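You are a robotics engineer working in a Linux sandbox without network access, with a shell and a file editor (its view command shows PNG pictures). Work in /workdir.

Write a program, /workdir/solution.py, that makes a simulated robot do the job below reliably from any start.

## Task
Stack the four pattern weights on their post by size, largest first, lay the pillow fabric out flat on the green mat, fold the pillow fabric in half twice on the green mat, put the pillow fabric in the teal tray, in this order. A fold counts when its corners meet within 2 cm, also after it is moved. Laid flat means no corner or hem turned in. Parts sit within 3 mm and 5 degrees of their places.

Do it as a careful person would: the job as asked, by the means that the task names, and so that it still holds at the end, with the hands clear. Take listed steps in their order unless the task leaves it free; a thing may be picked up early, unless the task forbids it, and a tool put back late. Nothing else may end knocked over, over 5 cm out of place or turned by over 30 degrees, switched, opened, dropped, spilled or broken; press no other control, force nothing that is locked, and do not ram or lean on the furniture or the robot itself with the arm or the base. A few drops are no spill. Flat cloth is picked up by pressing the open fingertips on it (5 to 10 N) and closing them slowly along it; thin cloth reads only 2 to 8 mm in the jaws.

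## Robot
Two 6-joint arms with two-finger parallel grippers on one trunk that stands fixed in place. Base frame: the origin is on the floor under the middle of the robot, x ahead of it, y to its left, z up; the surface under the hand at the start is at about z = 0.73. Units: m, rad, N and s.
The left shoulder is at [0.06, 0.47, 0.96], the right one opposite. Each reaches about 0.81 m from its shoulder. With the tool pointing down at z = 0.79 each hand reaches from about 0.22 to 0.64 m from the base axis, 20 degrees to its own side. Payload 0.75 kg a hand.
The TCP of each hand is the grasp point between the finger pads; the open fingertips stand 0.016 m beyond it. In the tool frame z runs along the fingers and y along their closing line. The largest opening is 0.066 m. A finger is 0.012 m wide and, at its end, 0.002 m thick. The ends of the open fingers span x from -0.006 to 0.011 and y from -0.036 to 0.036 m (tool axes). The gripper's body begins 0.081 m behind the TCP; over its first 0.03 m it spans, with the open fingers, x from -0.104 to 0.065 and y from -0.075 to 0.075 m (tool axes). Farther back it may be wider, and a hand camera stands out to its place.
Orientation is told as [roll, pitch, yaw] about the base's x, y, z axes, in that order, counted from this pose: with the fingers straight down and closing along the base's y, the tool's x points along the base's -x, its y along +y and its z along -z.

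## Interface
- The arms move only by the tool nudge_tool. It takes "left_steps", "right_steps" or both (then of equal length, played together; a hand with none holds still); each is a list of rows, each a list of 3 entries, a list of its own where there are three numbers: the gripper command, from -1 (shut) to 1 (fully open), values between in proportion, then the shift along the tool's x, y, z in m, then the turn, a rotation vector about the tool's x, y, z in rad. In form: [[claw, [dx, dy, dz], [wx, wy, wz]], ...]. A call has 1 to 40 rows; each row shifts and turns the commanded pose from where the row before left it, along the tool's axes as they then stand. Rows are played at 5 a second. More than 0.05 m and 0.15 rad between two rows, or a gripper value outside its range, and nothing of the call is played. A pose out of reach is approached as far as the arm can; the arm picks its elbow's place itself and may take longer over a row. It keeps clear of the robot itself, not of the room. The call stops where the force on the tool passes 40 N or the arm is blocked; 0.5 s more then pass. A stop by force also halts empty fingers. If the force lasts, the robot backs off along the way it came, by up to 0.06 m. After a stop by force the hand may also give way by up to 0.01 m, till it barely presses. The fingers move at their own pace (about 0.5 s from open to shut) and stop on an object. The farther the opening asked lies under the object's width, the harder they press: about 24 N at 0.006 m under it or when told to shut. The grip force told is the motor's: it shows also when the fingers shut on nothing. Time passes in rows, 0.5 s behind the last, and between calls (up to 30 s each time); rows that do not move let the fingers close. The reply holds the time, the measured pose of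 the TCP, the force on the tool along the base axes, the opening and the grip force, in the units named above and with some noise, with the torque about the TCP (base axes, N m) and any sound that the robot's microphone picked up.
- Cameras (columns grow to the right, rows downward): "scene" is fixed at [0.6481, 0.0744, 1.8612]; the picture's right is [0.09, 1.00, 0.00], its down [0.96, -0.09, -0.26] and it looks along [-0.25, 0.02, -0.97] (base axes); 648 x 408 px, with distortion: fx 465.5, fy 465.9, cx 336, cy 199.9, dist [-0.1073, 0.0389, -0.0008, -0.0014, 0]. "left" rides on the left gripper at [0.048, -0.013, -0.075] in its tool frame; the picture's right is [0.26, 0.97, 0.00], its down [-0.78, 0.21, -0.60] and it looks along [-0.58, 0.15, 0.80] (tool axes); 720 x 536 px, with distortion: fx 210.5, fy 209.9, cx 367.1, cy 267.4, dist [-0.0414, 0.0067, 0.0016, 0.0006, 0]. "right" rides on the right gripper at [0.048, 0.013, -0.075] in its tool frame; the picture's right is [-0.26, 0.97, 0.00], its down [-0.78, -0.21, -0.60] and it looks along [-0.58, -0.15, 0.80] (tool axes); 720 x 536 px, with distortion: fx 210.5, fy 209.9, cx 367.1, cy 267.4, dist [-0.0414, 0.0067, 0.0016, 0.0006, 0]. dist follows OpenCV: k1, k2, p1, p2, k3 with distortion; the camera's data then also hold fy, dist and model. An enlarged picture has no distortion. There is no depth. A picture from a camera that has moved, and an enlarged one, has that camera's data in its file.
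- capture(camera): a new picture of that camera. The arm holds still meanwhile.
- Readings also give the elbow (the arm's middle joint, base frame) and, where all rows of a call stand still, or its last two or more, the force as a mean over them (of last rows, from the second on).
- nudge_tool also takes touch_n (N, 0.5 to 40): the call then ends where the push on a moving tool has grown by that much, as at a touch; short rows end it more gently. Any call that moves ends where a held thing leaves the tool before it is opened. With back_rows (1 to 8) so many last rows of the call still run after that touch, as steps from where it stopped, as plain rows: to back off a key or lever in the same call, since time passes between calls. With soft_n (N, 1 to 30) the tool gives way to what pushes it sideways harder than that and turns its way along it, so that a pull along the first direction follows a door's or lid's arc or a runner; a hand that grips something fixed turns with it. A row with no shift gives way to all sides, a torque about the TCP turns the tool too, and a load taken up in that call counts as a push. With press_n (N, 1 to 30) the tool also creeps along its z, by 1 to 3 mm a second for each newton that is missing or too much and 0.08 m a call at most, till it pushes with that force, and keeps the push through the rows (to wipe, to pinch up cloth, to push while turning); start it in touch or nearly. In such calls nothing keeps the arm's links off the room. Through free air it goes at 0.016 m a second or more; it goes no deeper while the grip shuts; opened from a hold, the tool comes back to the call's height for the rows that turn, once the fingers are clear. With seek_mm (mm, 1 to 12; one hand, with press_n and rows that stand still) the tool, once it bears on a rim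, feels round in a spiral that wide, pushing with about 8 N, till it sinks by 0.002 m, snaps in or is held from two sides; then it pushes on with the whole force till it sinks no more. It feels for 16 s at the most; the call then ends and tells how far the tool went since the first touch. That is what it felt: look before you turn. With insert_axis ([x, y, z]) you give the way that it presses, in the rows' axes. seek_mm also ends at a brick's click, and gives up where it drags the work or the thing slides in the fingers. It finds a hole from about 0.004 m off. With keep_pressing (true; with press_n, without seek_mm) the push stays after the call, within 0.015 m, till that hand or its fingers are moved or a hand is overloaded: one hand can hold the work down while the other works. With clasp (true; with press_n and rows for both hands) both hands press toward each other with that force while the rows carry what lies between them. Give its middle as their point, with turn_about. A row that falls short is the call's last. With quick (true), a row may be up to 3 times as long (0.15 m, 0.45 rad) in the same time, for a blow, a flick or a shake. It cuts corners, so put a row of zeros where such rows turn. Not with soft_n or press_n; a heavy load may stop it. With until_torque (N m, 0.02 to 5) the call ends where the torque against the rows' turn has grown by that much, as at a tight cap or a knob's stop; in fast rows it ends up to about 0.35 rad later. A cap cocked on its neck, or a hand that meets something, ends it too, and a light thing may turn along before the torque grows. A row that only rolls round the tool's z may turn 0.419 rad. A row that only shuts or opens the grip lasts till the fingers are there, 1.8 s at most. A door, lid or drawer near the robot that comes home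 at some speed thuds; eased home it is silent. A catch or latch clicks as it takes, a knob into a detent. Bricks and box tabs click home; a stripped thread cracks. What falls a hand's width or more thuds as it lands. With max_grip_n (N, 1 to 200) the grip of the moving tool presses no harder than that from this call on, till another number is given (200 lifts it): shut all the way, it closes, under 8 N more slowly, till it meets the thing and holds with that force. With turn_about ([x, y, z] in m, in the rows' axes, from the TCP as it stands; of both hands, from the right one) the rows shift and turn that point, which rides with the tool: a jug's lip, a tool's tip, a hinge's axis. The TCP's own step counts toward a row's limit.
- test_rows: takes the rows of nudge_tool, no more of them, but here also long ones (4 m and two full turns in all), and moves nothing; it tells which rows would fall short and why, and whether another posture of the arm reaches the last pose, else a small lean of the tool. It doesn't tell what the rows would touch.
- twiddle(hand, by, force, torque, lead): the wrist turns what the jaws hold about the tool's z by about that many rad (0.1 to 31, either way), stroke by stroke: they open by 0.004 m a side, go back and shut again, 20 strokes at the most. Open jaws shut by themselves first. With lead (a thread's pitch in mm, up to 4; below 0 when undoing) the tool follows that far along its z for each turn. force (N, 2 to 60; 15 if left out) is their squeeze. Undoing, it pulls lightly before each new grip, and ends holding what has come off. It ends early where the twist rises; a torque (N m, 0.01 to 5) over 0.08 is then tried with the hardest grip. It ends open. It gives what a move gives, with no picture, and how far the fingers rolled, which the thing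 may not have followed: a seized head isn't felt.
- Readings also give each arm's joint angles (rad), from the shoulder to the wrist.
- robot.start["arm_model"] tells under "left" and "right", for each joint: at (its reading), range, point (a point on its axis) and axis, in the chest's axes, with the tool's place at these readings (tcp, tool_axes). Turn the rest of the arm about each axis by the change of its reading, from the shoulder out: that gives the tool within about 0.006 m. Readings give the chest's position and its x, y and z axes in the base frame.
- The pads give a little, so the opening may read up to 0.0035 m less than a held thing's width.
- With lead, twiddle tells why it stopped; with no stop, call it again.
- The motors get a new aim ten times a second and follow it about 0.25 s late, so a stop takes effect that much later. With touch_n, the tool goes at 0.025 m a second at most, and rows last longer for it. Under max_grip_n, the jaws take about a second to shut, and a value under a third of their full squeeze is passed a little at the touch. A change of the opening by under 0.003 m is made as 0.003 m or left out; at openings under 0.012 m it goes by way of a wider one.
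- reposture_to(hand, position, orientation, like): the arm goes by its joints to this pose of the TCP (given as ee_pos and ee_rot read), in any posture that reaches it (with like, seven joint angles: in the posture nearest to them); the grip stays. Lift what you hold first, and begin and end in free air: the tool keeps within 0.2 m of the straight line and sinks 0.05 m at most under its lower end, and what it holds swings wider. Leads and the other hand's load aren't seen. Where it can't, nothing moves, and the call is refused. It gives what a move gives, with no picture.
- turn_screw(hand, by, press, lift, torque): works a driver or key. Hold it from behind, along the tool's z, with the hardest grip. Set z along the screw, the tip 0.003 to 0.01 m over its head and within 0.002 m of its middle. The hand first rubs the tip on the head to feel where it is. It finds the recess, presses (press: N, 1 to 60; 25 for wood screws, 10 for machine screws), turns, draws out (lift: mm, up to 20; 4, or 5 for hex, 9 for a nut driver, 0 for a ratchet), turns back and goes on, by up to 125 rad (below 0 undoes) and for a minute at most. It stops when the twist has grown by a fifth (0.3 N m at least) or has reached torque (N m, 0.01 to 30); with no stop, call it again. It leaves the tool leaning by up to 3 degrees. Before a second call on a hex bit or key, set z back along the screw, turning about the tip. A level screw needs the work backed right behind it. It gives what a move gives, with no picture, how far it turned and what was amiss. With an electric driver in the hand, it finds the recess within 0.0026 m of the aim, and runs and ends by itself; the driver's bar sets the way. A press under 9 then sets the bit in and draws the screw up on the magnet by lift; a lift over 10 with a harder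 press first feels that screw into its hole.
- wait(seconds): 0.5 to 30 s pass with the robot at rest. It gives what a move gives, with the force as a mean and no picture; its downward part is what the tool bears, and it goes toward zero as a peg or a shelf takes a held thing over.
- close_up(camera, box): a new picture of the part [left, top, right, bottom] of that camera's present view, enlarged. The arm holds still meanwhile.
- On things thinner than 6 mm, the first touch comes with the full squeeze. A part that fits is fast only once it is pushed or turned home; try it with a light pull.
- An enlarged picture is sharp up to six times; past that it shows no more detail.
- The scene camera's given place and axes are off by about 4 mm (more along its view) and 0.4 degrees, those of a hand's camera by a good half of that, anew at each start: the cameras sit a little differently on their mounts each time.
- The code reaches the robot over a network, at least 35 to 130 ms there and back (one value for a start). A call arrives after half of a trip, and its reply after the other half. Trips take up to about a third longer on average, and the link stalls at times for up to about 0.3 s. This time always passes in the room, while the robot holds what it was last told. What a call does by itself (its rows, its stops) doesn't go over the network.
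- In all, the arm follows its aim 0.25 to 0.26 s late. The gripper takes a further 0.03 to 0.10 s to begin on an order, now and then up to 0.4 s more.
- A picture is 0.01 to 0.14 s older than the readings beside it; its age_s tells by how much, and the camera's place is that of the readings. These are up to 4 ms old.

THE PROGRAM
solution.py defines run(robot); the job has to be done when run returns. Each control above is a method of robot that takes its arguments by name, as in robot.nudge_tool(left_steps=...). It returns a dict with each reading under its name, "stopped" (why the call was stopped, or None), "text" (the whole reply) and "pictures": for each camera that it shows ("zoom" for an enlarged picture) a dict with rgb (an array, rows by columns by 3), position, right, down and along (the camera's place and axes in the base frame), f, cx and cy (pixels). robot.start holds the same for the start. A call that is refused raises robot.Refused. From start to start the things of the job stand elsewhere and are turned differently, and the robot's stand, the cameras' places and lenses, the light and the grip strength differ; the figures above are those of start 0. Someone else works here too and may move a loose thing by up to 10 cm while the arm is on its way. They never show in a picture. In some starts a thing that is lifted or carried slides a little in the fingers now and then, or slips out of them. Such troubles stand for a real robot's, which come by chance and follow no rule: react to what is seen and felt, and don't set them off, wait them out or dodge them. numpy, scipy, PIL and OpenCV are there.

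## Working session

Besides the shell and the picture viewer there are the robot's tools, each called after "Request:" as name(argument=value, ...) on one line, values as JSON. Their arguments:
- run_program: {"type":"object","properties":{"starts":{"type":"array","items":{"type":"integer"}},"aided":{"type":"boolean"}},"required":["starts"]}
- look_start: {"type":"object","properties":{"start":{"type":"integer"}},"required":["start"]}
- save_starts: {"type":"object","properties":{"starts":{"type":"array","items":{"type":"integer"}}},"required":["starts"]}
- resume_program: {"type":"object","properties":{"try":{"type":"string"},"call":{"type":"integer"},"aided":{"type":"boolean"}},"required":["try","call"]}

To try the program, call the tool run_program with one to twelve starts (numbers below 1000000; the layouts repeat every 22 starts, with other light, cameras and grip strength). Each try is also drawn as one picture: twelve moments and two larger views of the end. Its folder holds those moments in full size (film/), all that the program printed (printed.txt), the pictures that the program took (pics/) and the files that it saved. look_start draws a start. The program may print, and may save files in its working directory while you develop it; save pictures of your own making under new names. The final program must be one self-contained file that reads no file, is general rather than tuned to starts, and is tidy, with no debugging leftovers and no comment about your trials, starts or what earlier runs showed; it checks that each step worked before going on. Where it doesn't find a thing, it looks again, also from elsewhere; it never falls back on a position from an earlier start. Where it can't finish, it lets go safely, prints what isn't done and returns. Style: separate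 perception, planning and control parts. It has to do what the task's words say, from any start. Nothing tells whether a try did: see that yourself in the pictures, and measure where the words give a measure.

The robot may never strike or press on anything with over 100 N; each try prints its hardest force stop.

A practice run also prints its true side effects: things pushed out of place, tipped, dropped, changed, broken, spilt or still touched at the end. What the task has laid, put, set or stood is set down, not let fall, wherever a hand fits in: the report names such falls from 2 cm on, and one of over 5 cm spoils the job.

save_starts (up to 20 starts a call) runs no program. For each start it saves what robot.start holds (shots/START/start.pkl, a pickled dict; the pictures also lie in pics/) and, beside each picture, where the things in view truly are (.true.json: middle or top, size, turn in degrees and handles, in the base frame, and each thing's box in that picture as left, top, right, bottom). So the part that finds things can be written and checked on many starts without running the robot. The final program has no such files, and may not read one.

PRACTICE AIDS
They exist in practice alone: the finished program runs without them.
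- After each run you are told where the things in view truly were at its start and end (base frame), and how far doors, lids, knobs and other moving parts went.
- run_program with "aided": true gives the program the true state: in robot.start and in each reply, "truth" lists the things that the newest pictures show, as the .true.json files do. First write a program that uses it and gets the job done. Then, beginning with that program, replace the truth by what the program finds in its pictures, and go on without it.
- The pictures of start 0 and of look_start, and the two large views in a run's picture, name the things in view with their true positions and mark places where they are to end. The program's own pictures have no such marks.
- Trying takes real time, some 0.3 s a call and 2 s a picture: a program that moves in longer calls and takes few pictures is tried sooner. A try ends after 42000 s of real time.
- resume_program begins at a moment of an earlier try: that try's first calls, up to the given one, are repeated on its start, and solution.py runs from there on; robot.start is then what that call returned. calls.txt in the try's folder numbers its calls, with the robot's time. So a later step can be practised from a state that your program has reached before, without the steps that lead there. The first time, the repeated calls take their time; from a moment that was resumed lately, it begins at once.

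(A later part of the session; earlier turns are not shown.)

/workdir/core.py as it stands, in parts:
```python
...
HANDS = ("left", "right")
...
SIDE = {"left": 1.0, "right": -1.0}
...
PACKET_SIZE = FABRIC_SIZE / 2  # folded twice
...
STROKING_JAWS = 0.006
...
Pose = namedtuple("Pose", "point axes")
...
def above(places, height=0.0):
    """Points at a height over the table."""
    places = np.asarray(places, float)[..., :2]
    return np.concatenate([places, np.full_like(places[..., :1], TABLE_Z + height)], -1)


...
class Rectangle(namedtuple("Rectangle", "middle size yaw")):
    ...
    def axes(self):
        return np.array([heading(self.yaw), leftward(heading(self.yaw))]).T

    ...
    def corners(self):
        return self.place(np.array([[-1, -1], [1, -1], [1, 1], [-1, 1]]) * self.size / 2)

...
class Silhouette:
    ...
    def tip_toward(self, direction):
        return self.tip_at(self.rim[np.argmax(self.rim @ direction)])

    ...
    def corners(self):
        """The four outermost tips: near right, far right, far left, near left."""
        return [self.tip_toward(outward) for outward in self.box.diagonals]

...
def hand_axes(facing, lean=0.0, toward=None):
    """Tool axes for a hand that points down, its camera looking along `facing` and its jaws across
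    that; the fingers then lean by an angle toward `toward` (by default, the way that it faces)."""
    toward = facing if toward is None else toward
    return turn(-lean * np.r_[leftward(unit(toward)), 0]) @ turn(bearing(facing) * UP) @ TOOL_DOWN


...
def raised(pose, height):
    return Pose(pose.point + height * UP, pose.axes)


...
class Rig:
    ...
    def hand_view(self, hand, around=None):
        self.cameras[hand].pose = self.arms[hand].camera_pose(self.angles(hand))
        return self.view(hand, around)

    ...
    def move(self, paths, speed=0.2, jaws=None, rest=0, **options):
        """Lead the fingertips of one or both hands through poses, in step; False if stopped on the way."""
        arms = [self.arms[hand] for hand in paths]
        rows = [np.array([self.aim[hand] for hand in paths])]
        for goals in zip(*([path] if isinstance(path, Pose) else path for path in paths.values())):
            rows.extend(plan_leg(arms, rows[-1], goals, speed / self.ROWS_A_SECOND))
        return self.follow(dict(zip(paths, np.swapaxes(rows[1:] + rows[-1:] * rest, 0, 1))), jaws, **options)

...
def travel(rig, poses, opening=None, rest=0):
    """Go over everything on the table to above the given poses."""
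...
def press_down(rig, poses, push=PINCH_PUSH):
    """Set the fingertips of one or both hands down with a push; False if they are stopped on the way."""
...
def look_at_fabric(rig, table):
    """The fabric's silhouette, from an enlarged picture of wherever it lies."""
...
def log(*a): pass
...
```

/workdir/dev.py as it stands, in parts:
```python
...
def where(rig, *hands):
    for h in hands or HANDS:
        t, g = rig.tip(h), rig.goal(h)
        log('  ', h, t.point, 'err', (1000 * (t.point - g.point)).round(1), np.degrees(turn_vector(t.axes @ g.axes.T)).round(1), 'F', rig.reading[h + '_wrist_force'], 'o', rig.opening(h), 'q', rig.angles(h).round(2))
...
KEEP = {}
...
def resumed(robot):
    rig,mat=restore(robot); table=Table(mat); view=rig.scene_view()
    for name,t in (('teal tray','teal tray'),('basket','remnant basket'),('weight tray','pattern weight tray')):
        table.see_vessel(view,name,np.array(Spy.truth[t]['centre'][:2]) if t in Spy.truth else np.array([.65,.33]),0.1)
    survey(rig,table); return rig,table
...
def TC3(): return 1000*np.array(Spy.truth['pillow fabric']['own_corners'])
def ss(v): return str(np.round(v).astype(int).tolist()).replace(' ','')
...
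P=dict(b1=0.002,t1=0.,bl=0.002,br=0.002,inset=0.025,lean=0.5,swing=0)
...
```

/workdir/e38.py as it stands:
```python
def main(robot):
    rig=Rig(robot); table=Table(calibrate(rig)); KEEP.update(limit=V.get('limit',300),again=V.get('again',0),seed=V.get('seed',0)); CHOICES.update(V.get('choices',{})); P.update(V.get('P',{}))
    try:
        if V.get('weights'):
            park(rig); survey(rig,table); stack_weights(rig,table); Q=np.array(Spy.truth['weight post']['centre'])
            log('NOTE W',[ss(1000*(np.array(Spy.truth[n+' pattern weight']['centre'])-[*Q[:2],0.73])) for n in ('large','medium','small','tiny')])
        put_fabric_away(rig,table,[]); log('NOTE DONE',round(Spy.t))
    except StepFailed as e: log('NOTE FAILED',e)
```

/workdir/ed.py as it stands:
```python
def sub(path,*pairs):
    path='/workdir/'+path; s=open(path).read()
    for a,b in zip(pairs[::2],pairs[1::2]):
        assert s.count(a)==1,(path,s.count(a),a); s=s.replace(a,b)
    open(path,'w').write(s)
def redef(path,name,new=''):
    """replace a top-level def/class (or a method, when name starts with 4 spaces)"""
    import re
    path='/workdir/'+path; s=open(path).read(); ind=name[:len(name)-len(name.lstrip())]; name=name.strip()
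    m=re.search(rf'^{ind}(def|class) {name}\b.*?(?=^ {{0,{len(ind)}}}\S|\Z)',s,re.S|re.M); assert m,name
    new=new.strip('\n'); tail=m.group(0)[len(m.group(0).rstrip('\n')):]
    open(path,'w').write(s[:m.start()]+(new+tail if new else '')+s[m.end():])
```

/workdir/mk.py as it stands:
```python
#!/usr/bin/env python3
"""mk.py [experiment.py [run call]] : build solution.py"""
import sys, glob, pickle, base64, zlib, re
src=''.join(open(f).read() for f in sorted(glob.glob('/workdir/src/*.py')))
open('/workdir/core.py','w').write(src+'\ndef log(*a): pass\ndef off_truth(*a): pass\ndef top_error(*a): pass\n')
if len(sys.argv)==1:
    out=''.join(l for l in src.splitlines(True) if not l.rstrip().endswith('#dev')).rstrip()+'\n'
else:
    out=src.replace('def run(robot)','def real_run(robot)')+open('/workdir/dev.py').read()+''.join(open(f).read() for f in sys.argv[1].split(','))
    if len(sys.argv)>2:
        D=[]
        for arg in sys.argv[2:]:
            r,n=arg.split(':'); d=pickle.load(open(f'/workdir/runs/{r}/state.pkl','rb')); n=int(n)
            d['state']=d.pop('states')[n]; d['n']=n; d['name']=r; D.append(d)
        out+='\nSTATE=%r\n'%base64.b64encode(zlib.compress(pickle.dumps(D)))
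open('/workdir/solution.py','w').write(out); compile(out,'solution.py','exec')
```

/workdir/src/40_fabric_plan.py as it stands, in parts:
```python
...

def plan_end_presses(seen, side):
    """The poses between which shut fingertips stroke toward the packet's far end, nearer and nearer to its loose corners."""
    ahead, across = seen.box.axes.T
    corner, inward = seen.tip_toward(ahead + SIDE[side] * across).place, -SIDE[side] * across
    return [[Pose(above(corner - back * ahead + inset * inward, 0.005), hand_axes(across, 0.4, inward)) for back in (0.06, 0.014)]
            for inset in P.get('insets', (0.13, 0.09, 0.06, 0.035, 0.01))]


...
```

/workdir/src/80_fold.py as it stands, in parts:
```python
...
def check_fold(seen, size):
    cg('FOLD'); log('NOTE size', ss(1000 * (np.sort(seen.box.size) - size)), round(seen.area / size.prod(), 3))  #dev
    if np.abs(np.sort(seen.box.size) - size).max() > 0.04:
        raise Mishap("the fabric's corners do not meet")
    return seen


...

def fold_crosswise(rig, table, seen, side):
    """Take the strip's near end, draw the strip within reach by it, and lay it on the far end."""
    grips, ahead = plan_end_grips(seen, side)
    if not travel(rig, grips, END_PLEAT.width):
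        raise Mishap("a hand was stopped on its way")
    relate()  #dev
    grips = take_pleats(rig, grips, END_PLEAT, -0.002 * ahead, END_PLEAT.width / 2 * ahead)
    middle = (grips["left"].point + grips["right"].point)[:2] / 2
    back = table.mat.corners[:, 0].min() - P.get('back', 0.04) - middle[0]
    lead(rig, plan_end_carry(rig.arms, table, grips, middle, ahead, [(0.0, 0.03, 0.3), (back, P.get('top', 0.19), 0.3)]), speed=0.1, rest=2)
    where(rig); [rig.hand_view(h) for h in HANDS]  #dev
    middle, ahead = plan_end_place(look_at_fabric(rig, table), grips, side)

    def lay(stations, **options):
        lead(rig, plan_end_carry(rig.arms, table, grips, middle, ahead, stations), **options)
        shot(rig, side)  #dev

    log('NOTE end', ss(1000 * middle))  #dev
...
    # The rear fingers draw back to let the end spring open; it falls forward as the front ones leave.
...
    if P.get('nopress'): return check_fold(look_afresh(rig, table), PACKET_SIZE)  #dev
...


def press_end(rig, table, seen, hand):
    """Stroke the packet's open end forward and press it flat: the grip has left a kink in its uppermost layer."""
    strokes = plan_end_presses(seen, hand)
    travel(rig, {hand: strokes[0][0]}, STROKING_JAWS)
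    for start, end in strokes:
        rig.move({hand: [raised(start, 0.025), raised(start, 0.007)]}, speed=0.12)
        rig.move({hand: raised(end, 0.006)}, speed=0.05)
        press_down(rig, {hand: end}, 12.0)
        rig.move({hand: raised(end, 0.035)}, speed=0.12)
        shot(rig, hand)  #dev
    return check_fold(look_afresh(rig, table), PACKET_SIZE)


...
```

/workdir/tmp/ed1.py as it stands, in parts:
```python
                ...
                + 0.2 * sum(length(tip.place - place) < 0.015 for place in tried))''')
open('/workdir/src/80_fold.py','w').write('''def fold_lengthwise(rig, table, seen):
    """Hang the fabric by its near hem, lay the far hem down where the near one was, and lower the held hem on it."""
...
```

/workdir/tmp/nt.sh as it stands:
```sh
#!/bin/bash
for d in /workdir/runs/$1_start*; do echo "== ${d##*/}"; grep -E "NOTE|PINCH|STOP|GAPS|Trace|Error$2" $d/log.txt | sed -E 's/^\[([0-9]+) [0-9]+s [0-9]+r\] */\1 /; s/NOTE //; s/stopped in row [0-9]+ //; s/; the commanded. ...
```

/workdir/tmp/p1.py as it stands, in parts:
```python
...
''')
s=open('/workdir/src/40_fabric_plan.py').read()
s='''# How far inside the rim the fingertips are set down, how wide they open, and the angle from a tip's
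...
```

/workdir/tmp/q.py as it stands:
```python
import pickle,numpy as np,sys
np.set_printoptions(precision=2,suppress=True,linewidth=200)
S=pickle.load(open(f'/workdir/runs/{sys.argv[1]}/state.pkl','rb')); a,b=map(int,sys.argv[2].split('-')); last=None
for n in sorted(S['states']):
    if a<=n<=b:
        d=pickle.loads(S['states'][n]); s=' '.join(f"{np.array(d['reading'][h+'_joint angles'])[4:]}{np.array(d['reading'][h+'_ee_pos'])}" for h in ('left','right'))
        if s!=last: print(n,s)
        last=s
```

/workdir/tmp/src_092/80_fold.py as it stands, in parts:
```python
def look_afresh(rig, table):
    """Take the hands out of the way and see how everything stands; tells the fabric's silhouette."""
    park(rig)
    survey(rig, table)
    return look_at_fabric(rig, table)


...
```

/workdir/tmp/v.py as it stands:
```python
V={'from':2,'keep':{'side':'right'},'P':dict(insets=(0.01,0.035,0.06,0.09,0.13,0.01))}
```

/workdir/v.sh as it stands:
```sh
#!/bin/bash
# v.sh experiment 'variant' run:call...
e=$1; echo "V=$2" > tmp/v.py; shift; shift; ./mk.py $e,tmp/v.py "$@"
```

View /workdir/tmp/a.png

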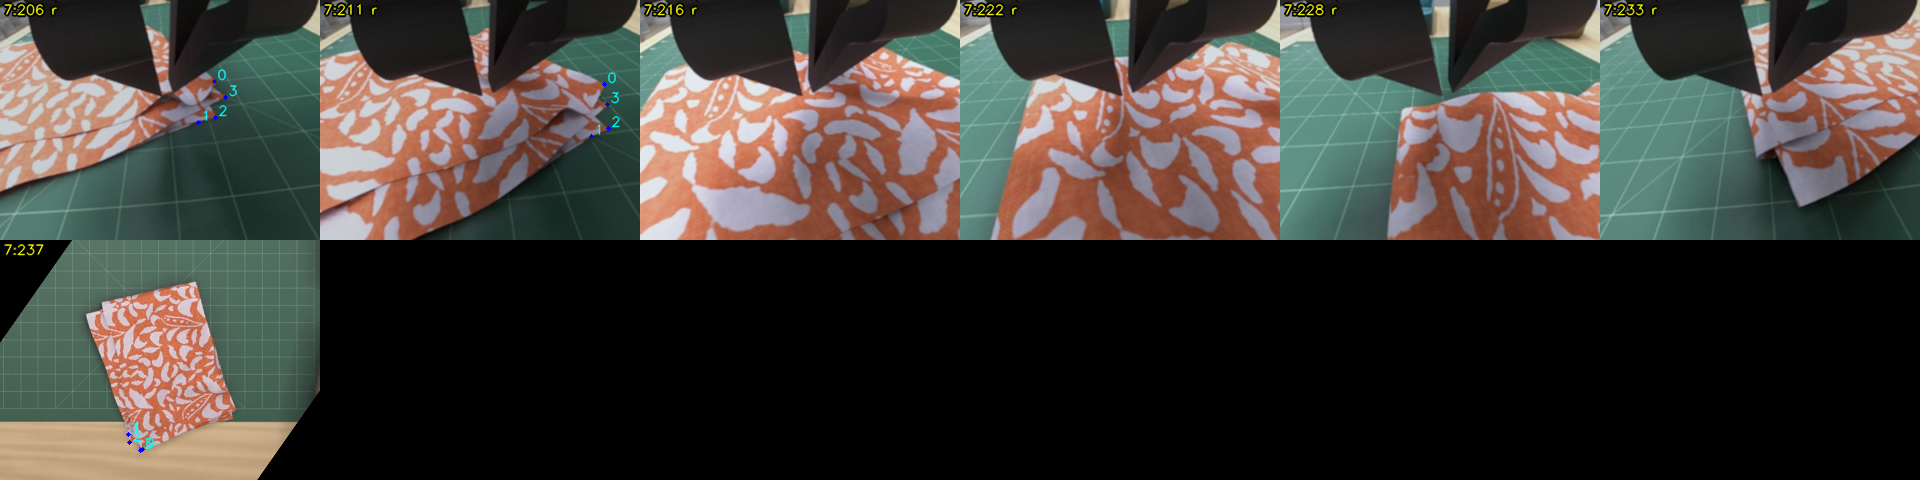

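```bash
cd /workdir && awk -F'[][ ]' '($2>=189 && $2<=206) || $2>=237' runs/131_start7/log.txt | cut -c1-200 | head -30; python3 tmp/q.py 131_start7 186-200;  python3 tmp/q.py 130_start7 190-200; python3 tmp/q.py 131_start7 236-238; R=0.17 python3 tmp/hv.py 131 5 7:189-200
```

```text
[190 263s 73r]    fabric [[0.225, -0.086, 0.916], [0.506, -0.096, 0.731], [0.518, -0.097, 0.731], [0.237, -0.084, 0.945]] open 0.35 top 0.945 {}
[190 263s 73r]    seen 0.043 Rectangle(middle=array([ 0.3472, -0.0081]), size=array([0.3381, 0.1785]), yaw=np.float64(-0.08829697278352264))
[190 263s 73r] NOTE end [510,-15]
[192 270s 100r] NOTE [-29,3,45] [-41,2,16]
[194 271s 108r] NOTE [20,20,3] [16,28,13]
[196 273s 115r] NOTE [24,15,0] [19,19,10]
[198 279s 120r] post [ 0.5639 -0.3547] 0.79 ('off', [-1.1, 2.3], 0.772)
[198 279s 120r] teal tray [0.3854 0.3746] 0.85 ('off', [-0.6, -0.4], 0.75)
[198 279s 121r] basket [0.642  0.3222] 0.66 ('off', [0.0, -1.8], 0.76)
[198 279s 121r] weight tray [ 0.3507 -0.4039] 0.79 ('off', [0.7, 1.1], 0.736)
[200 279s 123r]    fabric [[0.53, -0.062, 0.741], [0.511, -0.081, 0.731], [0.523, -0.081, 0.731], [0.535, -0.066, 0.731]] open 0.27 top 0.756 {}
[200 279s 123r]    seen 0.0349 Rectangle(middle=array([ 0.4039, -0.0085]), size=array([0.2201, 0.1729]), yaw=np.float64(0.1992770539671453))
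[200 279s 123r] NOTE FOLD[28,[5,10,11],[-14,-8,1],[-2,-8,1],[10,6,1]]
[200 279s 123r] NOTE size [18,3] 1.035
[204 289s 143r]    right [ 0.5111 -0.0496  0.7351] err [ 4.9  3.5 15.1] [ 1.3 -1.2 -0. ] F [0.4, -0.5, 18.0] o 0.0065 q [ 0.61  1.14  0.75  0.39  1.13 -1.32]
[206 290s 149r] NOTE [24,18,0] [16,21,14]
[237 326s 298r]    fabric [[0.723, -0.038, 0.744], [0.704, -0.057, 0.731], [0.716, -0.055, 0.731], [0.728, -0.039, 0.731]] open 0.27 top 0.752 {}
[237 326s 298r]    seen 0.0355 Rectangle(middle=array([ 0.5918, -0.0002]), size=array([0.2258, 0.1697]), yaw=np.float64(0.30391611530577567))
[237 326s 298r] NOTE FOLD[30,[5,9,14],[-14,-10,1],[-2,-8,1],[10,8,1]]
[237 326s 298r] NOTE size [15,8] 1.053
[237 326s 298r] NOTE at 237
[238 333s 301r]    >> nudge_tool ['stopped in row 16 (left hand): the force on the tool passed its limit at 40 N (the readings are from after the stop); the commanded pose is now the measured one']
[238 333s 301r] STOP stopped in row 16 (left hand): the force on the tool passed its limit at 40 N (the readings are from after the stop); the commanded pose is now the measured one
[238 333s 301r] Traceback (most recent call last):
<run_path>.Mishap: a hand was stopped on its way
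[238 333s 301r] end
186 [0.55 1.01 2.39][0.23 0.04 0.94] [ 0.59  1.   -0.92][ 0.23 -0.08  0.93]
191 [0.59 1.23 2.01][0.48 0.04 0.77] [ 0.56  1.18 -1.17][ 0.47 -0.09  0.76]
193 [0.54 1.2  2.05][0.46 0.04 0.77] [ 0.58  1.11 -1.2 ][ 0.45 -0.09  0.76]
195 [0.59 1.18 1.98][0.51 0.04 0.82] [ 0.53  1.36 -1.08][ 0.5  -0.09  0.81]
197 [ 0.1   1.35 -0.09][0.15 0.19 1.02] [-0.02  1.42 -0.05][ 0.17 -0.23  1.02]
190 [0.55 1.02 2.4 ][0.23 0.04 0.94] [ 0.58  1.01 -0.92][ 0.23 -0.08  0.93]
192 [0.55 1.02 2.39][0.23 0.04 0.95] [ 0.58  1.01 -0.92][ 0.23 -0.08  0.93]
194 [0.65 1.21 1.93][0.48 0.04 0.77] [ 0.57  1.13 -1.15][ 0.47 -0.09  0.76]
196 [0.53 1.26 2.03][0.45 0.04 0.77] [ 0.6   1.05 -1.17][ 0.44 -0.09  0.76]
198 [0.57 1.16 1.93][0.5  0.04 0.82] [ 0.54  1.29 -1.07][ 0.49 -0.09  0.81]
200 [ 0.09  1.36 -0.07][0.15 0.19 1.02] [-0.02  1.41 -0.05][ 0.17 -0.23  1.02]
236 [ 0.1   1.35 -0.09][0.15 0.2  1.02] [-0.02  1.41 -0.05][ 0.17 -0.23  1.01]
238 [-0.7   1.02  1.16][ 0.59 -0.01  0.93] [-0.02  1.41 -0.04][ 0.17 -0.23  1.01]
```

View /workdir/tmp/a.png

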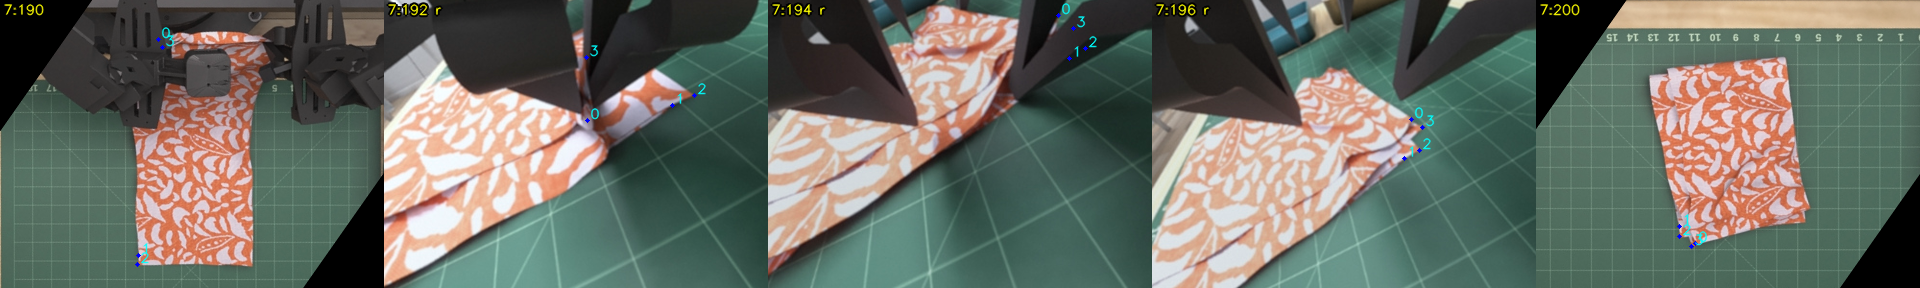

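```bash
cd /workdir && cat > e71.py <<'E'
def main(robot):
    rig,table=resumed(robot); h='right'; log('NOTE',str(V).replace("'",'').replace(' ','')); seen=look_at_fabric(rig,table); u,a=seen.box.axes.T; c=seen.tip_toward(u-a).place
    def shot(tag):
        t=above(c-0.02*u,0.008); rig.hand_view(h,t+0.04*np.array(list(product((-1,1),(-.3,.3),(-.3,.4))))) if tag=='z' else rig.hand_view(h); C=TC3(); log('NOTE',tag,*[ss(C[a]-C[b]) for a,b in KEEP['rel'][1:]],ss(C[KEEP['rel'][0][1]][:2]))
    ax=hand_axes(a,0.4); at=lambda b,i,z: Pose(above(c-b*u+i*a,z),ax)
    travel(rig,{h:at(0.05,0,0.05)},0.006)
    for b,i,push in V['presses']:
        rig.move({h:[at(0.05,i,0.04),at(0.045,i,0.02),at(b,i,0.016)]},speed=0.08); press_down(rig,{h:at(b,i,0.005)},push)
        rig.move({h:at(b,i,0.04)},speed=0.1); shot(ss([1000*b,1000*i]))
    rig.move({h:at(0.02,-0.01,0.045)}); shot('z')
E
./v.sh e71.py "dict(presses=[(0.016,0.008,10),(0.016,0.03,10),(0.016,0.052,10),(0.016,0.075,10),(0.016,0.1,10),(0.016,0.13,10),(0.016,0.008,10),(0.01,0.008,10),(0.03,0.008,10),(0.016,0.0,20)])" 130_start7:203
```

```text
(no output)
```

Request:
resume_program(try="130_start7", call=203, aided=true)

```text
start 7: the program ran to its end; ended at 339 s after 49 calls; force stops 1, the hardest at 40 N; side effects: none; picture: runs/132_start7/film.png
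truly, at the start (base frame, m): weight post middle [0.573, -0.366, 0.772], turned 131.0 degrees; large pattern weight middle [0.403, -0.447, 0.744], turned -94.0 degrees; medium pattern weight middle [0.324, -0.37, 0.744], turned 111.0 degrees; small pattern weight middle [0.325, -0.443, 0.744], turned 1.0 degrees; tiny pattern weight middle [0.408, -0.371, 0.744], turned -94.0 degrees; pillow fabric middle [0.65, 0.318, 0.753], its own corners [[0.746, 0.395, 0.745], [0.574, 0.422, 0.739], [0.54, 0.251, 0.739], [0.741, 0.222, 0.747]], 27% lying open; green mat top [0.475, -0.025, 0.73], turned 90.0 degrees; fabric tray top [0.394, 0.366, 0.734], turned -94.0 degrees; pattern weight tray middle [0.358, -0.414, 0.736], turned -94.0 degrees; teal tray middle [0.394, 0.366, 0.75], turned -94.0 degrees; remnant basket middle [0.65, 0.315, 0.76], turned -100.0 degrees
truly, at the end (base frame, m): weight post middle [0.573, -0.366, 0.772], turned 131.0 degrees; large pattern weight middle [0.403, -0.447, 0.744], turned -94.0 degrees; small pattern weight middle [0.325, -0.443, 0.744], turned 1.0 degrees; tiny pattern weight middle [0.408, -0.371, 0.744], turned -94.0 degrees; pillow fabric middle [0.409, -0.018, 0.734], its own corners [[0.504, -0.093, 0.74], [0.503, -0.096, 0.731], [0.515, -0.098, 0.731], [0.512, -0.09, 0.732]], 28% lying open; green mat top [0.475, -0.025, 0.73], turned 90.0 degrees; fabric tray top [0.394, 0.366, 0.734], turned -94.0 degrees; pattern weight tray middle [0.358, -0.414, 0.736], turned -94.0 degrees; teal tray middle [0.394, 0.366, 0.75], turned -94.0 degrees
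```

```bash
cd /workdir && bash tmp/nt.sh 132; R=0.17 python3 tmp/hv.py 132 6 7:202-330
```

```text
== 132_start7
205 {presses:[(0.016,0.008,10),(0.016,0.03,10),(0.016,0.052,10),(0.016,0.075,10),(0.016,0.1,10),(0.016,0.13,10),(0.016,0.008,10),(0.01,0.008,10),(0.03|212 [16,8] [8,7,1] [-3,4,13] [500,-98]|216 [16,30] [8,7,1] [0,4,10] [500,-97]|220 [16,52] [8,7,1] [0,4,10] [500,-96]|224 [16,75] [8,7,1] [-1,4,10] [496,-99]|228 [16,100] [8,6,1] [-1,3,10] [493,-100]|233 [16,130] [8,6,1] [-1,3,10] [503,-98]|237 [16,8] [8,6,1] [0,3,9] [503,-98]|241 [10,8] [9,6,1] [1,3,9] [503,-96]|245 [30,8] [9,6,1] [1,3,9] [503,-96]|250 [16,0] [9,6,1] [1,3,9] [503,-96]|252 z [9,6,1] [1,3,9] [503,-96]|
```

View /workdir/tmp/a.png

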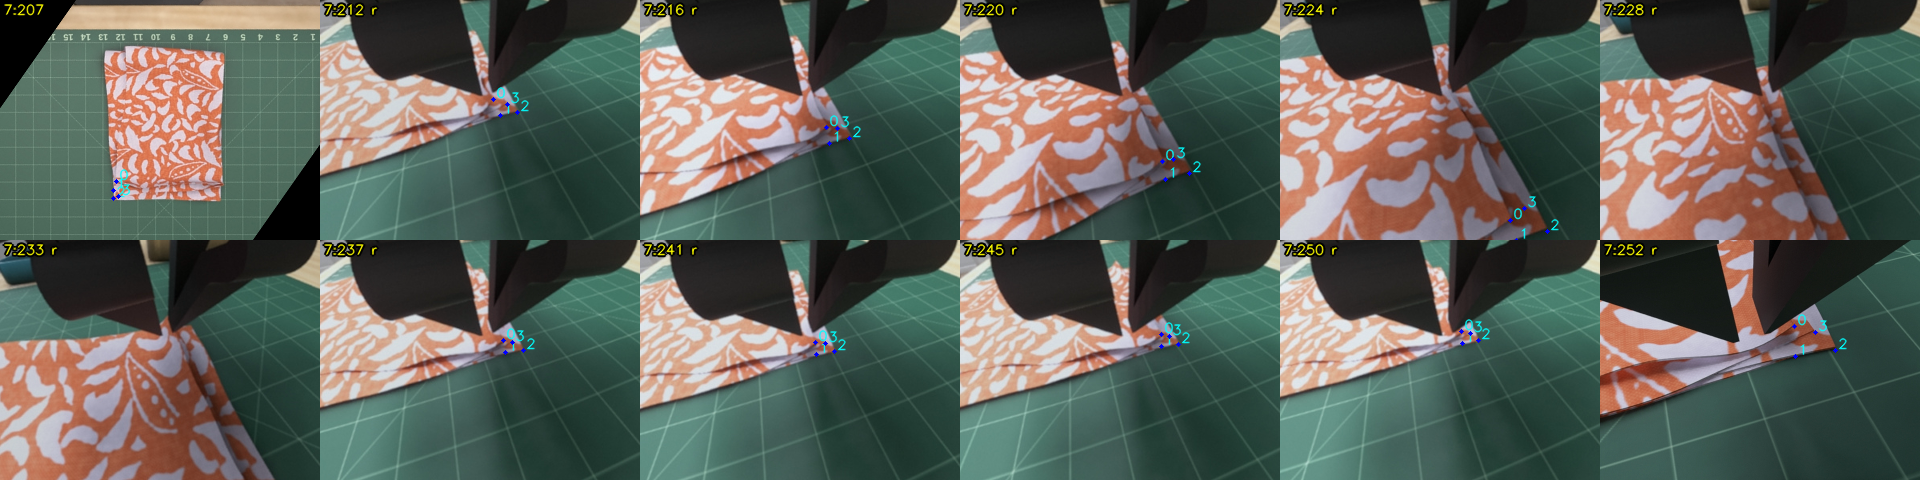

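```bash
cd /workdir && python3 - <<'E'
from ed import *
redef('src/80_fold.py','press_end','''def press_end(rig, table, seen, hand):
    """Tip the packet's uppermost end forward and press it flat: the grip has left a kink in it."""
    strokes = plan_end_presses(seen, hand)
    travel(rig, {hand: strokes[0][0]}, STROKING_JAWS)
    for *approach, end in strokes:
        rig.move({hand: approach}, speed=0.08)
        press_down(rig, {hand: end}, 10.0)
        rig.move({hand: raised(end, 0.035)}, speed=0.1)
    return check_fold(look_afresh(rig, table), PACKET_SIZE)
''')
redef('src/40_fabric_plan.py','plan_end_presses','''def plan_end_presses(seen, side):
    """The ways by which shut fingertips come down from behind on the packet's far end, near its loose corners."""
    ahead, across = seen.box.axes.T
    corner, inward = seen.tip_toward(ahead + SIDE[side] * across).place, -SIDE[side] * across
    return [[Pose(above(corner - back * ahead + inset * inward, height), hand_axes(across, 0.4, inward))
             for back, height in ((0.05, 0.04), (0.045, 0.02), (0.016, 0.016), (0.016, 0.005))] for inset in (0.008, 0.035, 0.01)]
''')
s=open('src/80_fold.py').read(); a=s.index('def fold_crosswise'); b=s.index('def press_end'); print(s[a:b])
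E
```

```text
def fold_crosswise(rig, table, seen, side):
    """Take the strip's near end, draw the strip within reach by it, and lay it on the far end."""
    grips, ahead = plan_end_grips(seen, side)
    if not travel(rig, grips, END_PLEAT.width):
        raise Mishap("a hand was stopped on its way")
    relate()  #dev
    grips = take_pleats(rig, grips, END_PLEAT, -0.002 * ahead, END_PLEAT.width / 2 * ahead)
    middle = (grips["left"].point + grips["right"].point)[:2] / 2
    back = table.mat.corners[:, 0].min() - P.get('back', 0.04) - middle[0]
    lead(rig, plan_end_carry(rig.arms, table, grips, middle, ahead, [(0.0, 0.03, 0.3), (back, P.get('top', 0.19), 0.3)]), speed=0.1, rest=2)
    where(rig); [rig.hand_view(h) for h in HANDS]  #dev
    middle, ahead = plan_end_place(look_at_fabric(rig, table), grips, side)

    def lay(stations, **options):
        lead(rig, plan_end_carry(rig.arms, table, grips, middle, ahead, stations), **options)
        shot(rig, side)  #dev

    log('NOTE end', ss(1000 * middle))  #dev
    lay([(-0.21, 0.17, 0.3), (-0.125, 0.14, 0.3), (-0.054, 0.06, 0.3), (-0.045, 0.022, 0.3)], speed=0.08, rest=1)
    # The rear fingers draw back to let the end spring open; it falls forward as the front ones leave.
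    lay([(-0.069, 0.024, 0.3)], speed=0.04, jaws=dict.fromkeys(HANDS, 0.05))
    lay([(-0.051, 0.035, 0.3), (-0.021, 0.075, 0.3)], speed=0.05)
    if P.get('nopress'): return check_fold(look_afresh(rig, table), PACKET_SIZE)  #dev
    return press_end(rig, table, check_fold(look_afresh(rig, table), PACKET_SIZE), side)
```

```bash
cd /workdir && python3 - <<'E'
from ed import *
sub('src/80_fold.py',"back = table.mat.corners[:, 0].min() - P.get('back', 0.04) - middle[0]","back = max(0.225, table.mat.corners[:, 0].min() - 0.075) - middle[0]","(back, P.get('top', 0.19), 0.3)","(back, 0.19, 0.3)",
"    where(rig); [rig.hand_view(h) for h in HANDS]  #dev\n","",
"(-0.054, 0.06, 0.3), (-0.045, 0.022, 0.3)]","(-0.056, 0.06, 0.3), (-0.048, 0.024, 0.3)]",
"lay([(-0.069, 0.024, 0.3)], speed=0.04, jaws=dict.fromkeys(HANDS, 0.05))","lay([(-0.071, 0.032, 0.3)], speed=0.014, jaws=dict.fromkeys(HANDS, 0.05), rest=1)",
"lay([(-0.051, 0.035, 0.3), (-0.021, 0.075, 0.3)], speed=0.05)","lay([(-0.053, 0.04, 0.3), (-0.023, 0.08, 0.3)], speed=0.05)")
E
cat tmp/nt.sh; ./v.sh e38.py "dict(limit=480)"
```

```text
#!/bin/bash
for d in /workdir/runs/$1_start*; do echo "== ${d##*/}"; grep -E "NOTE|PINCH|STOP|GAPS|Trace|Error$2" $d/log.txt | sed -E 's/^\[([0-9]+) [0-9]+s [0-9]+r\] */\1 /; s/NOTE //; s/stopped in row [0-9]+ //; s/; the commanded.*//; s/the held thing left the tool/LT/; s/PINCHED (.)[a-z]+ /P\1/' | cut -c1-150 | tr '\n' '|'; echo; done
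```

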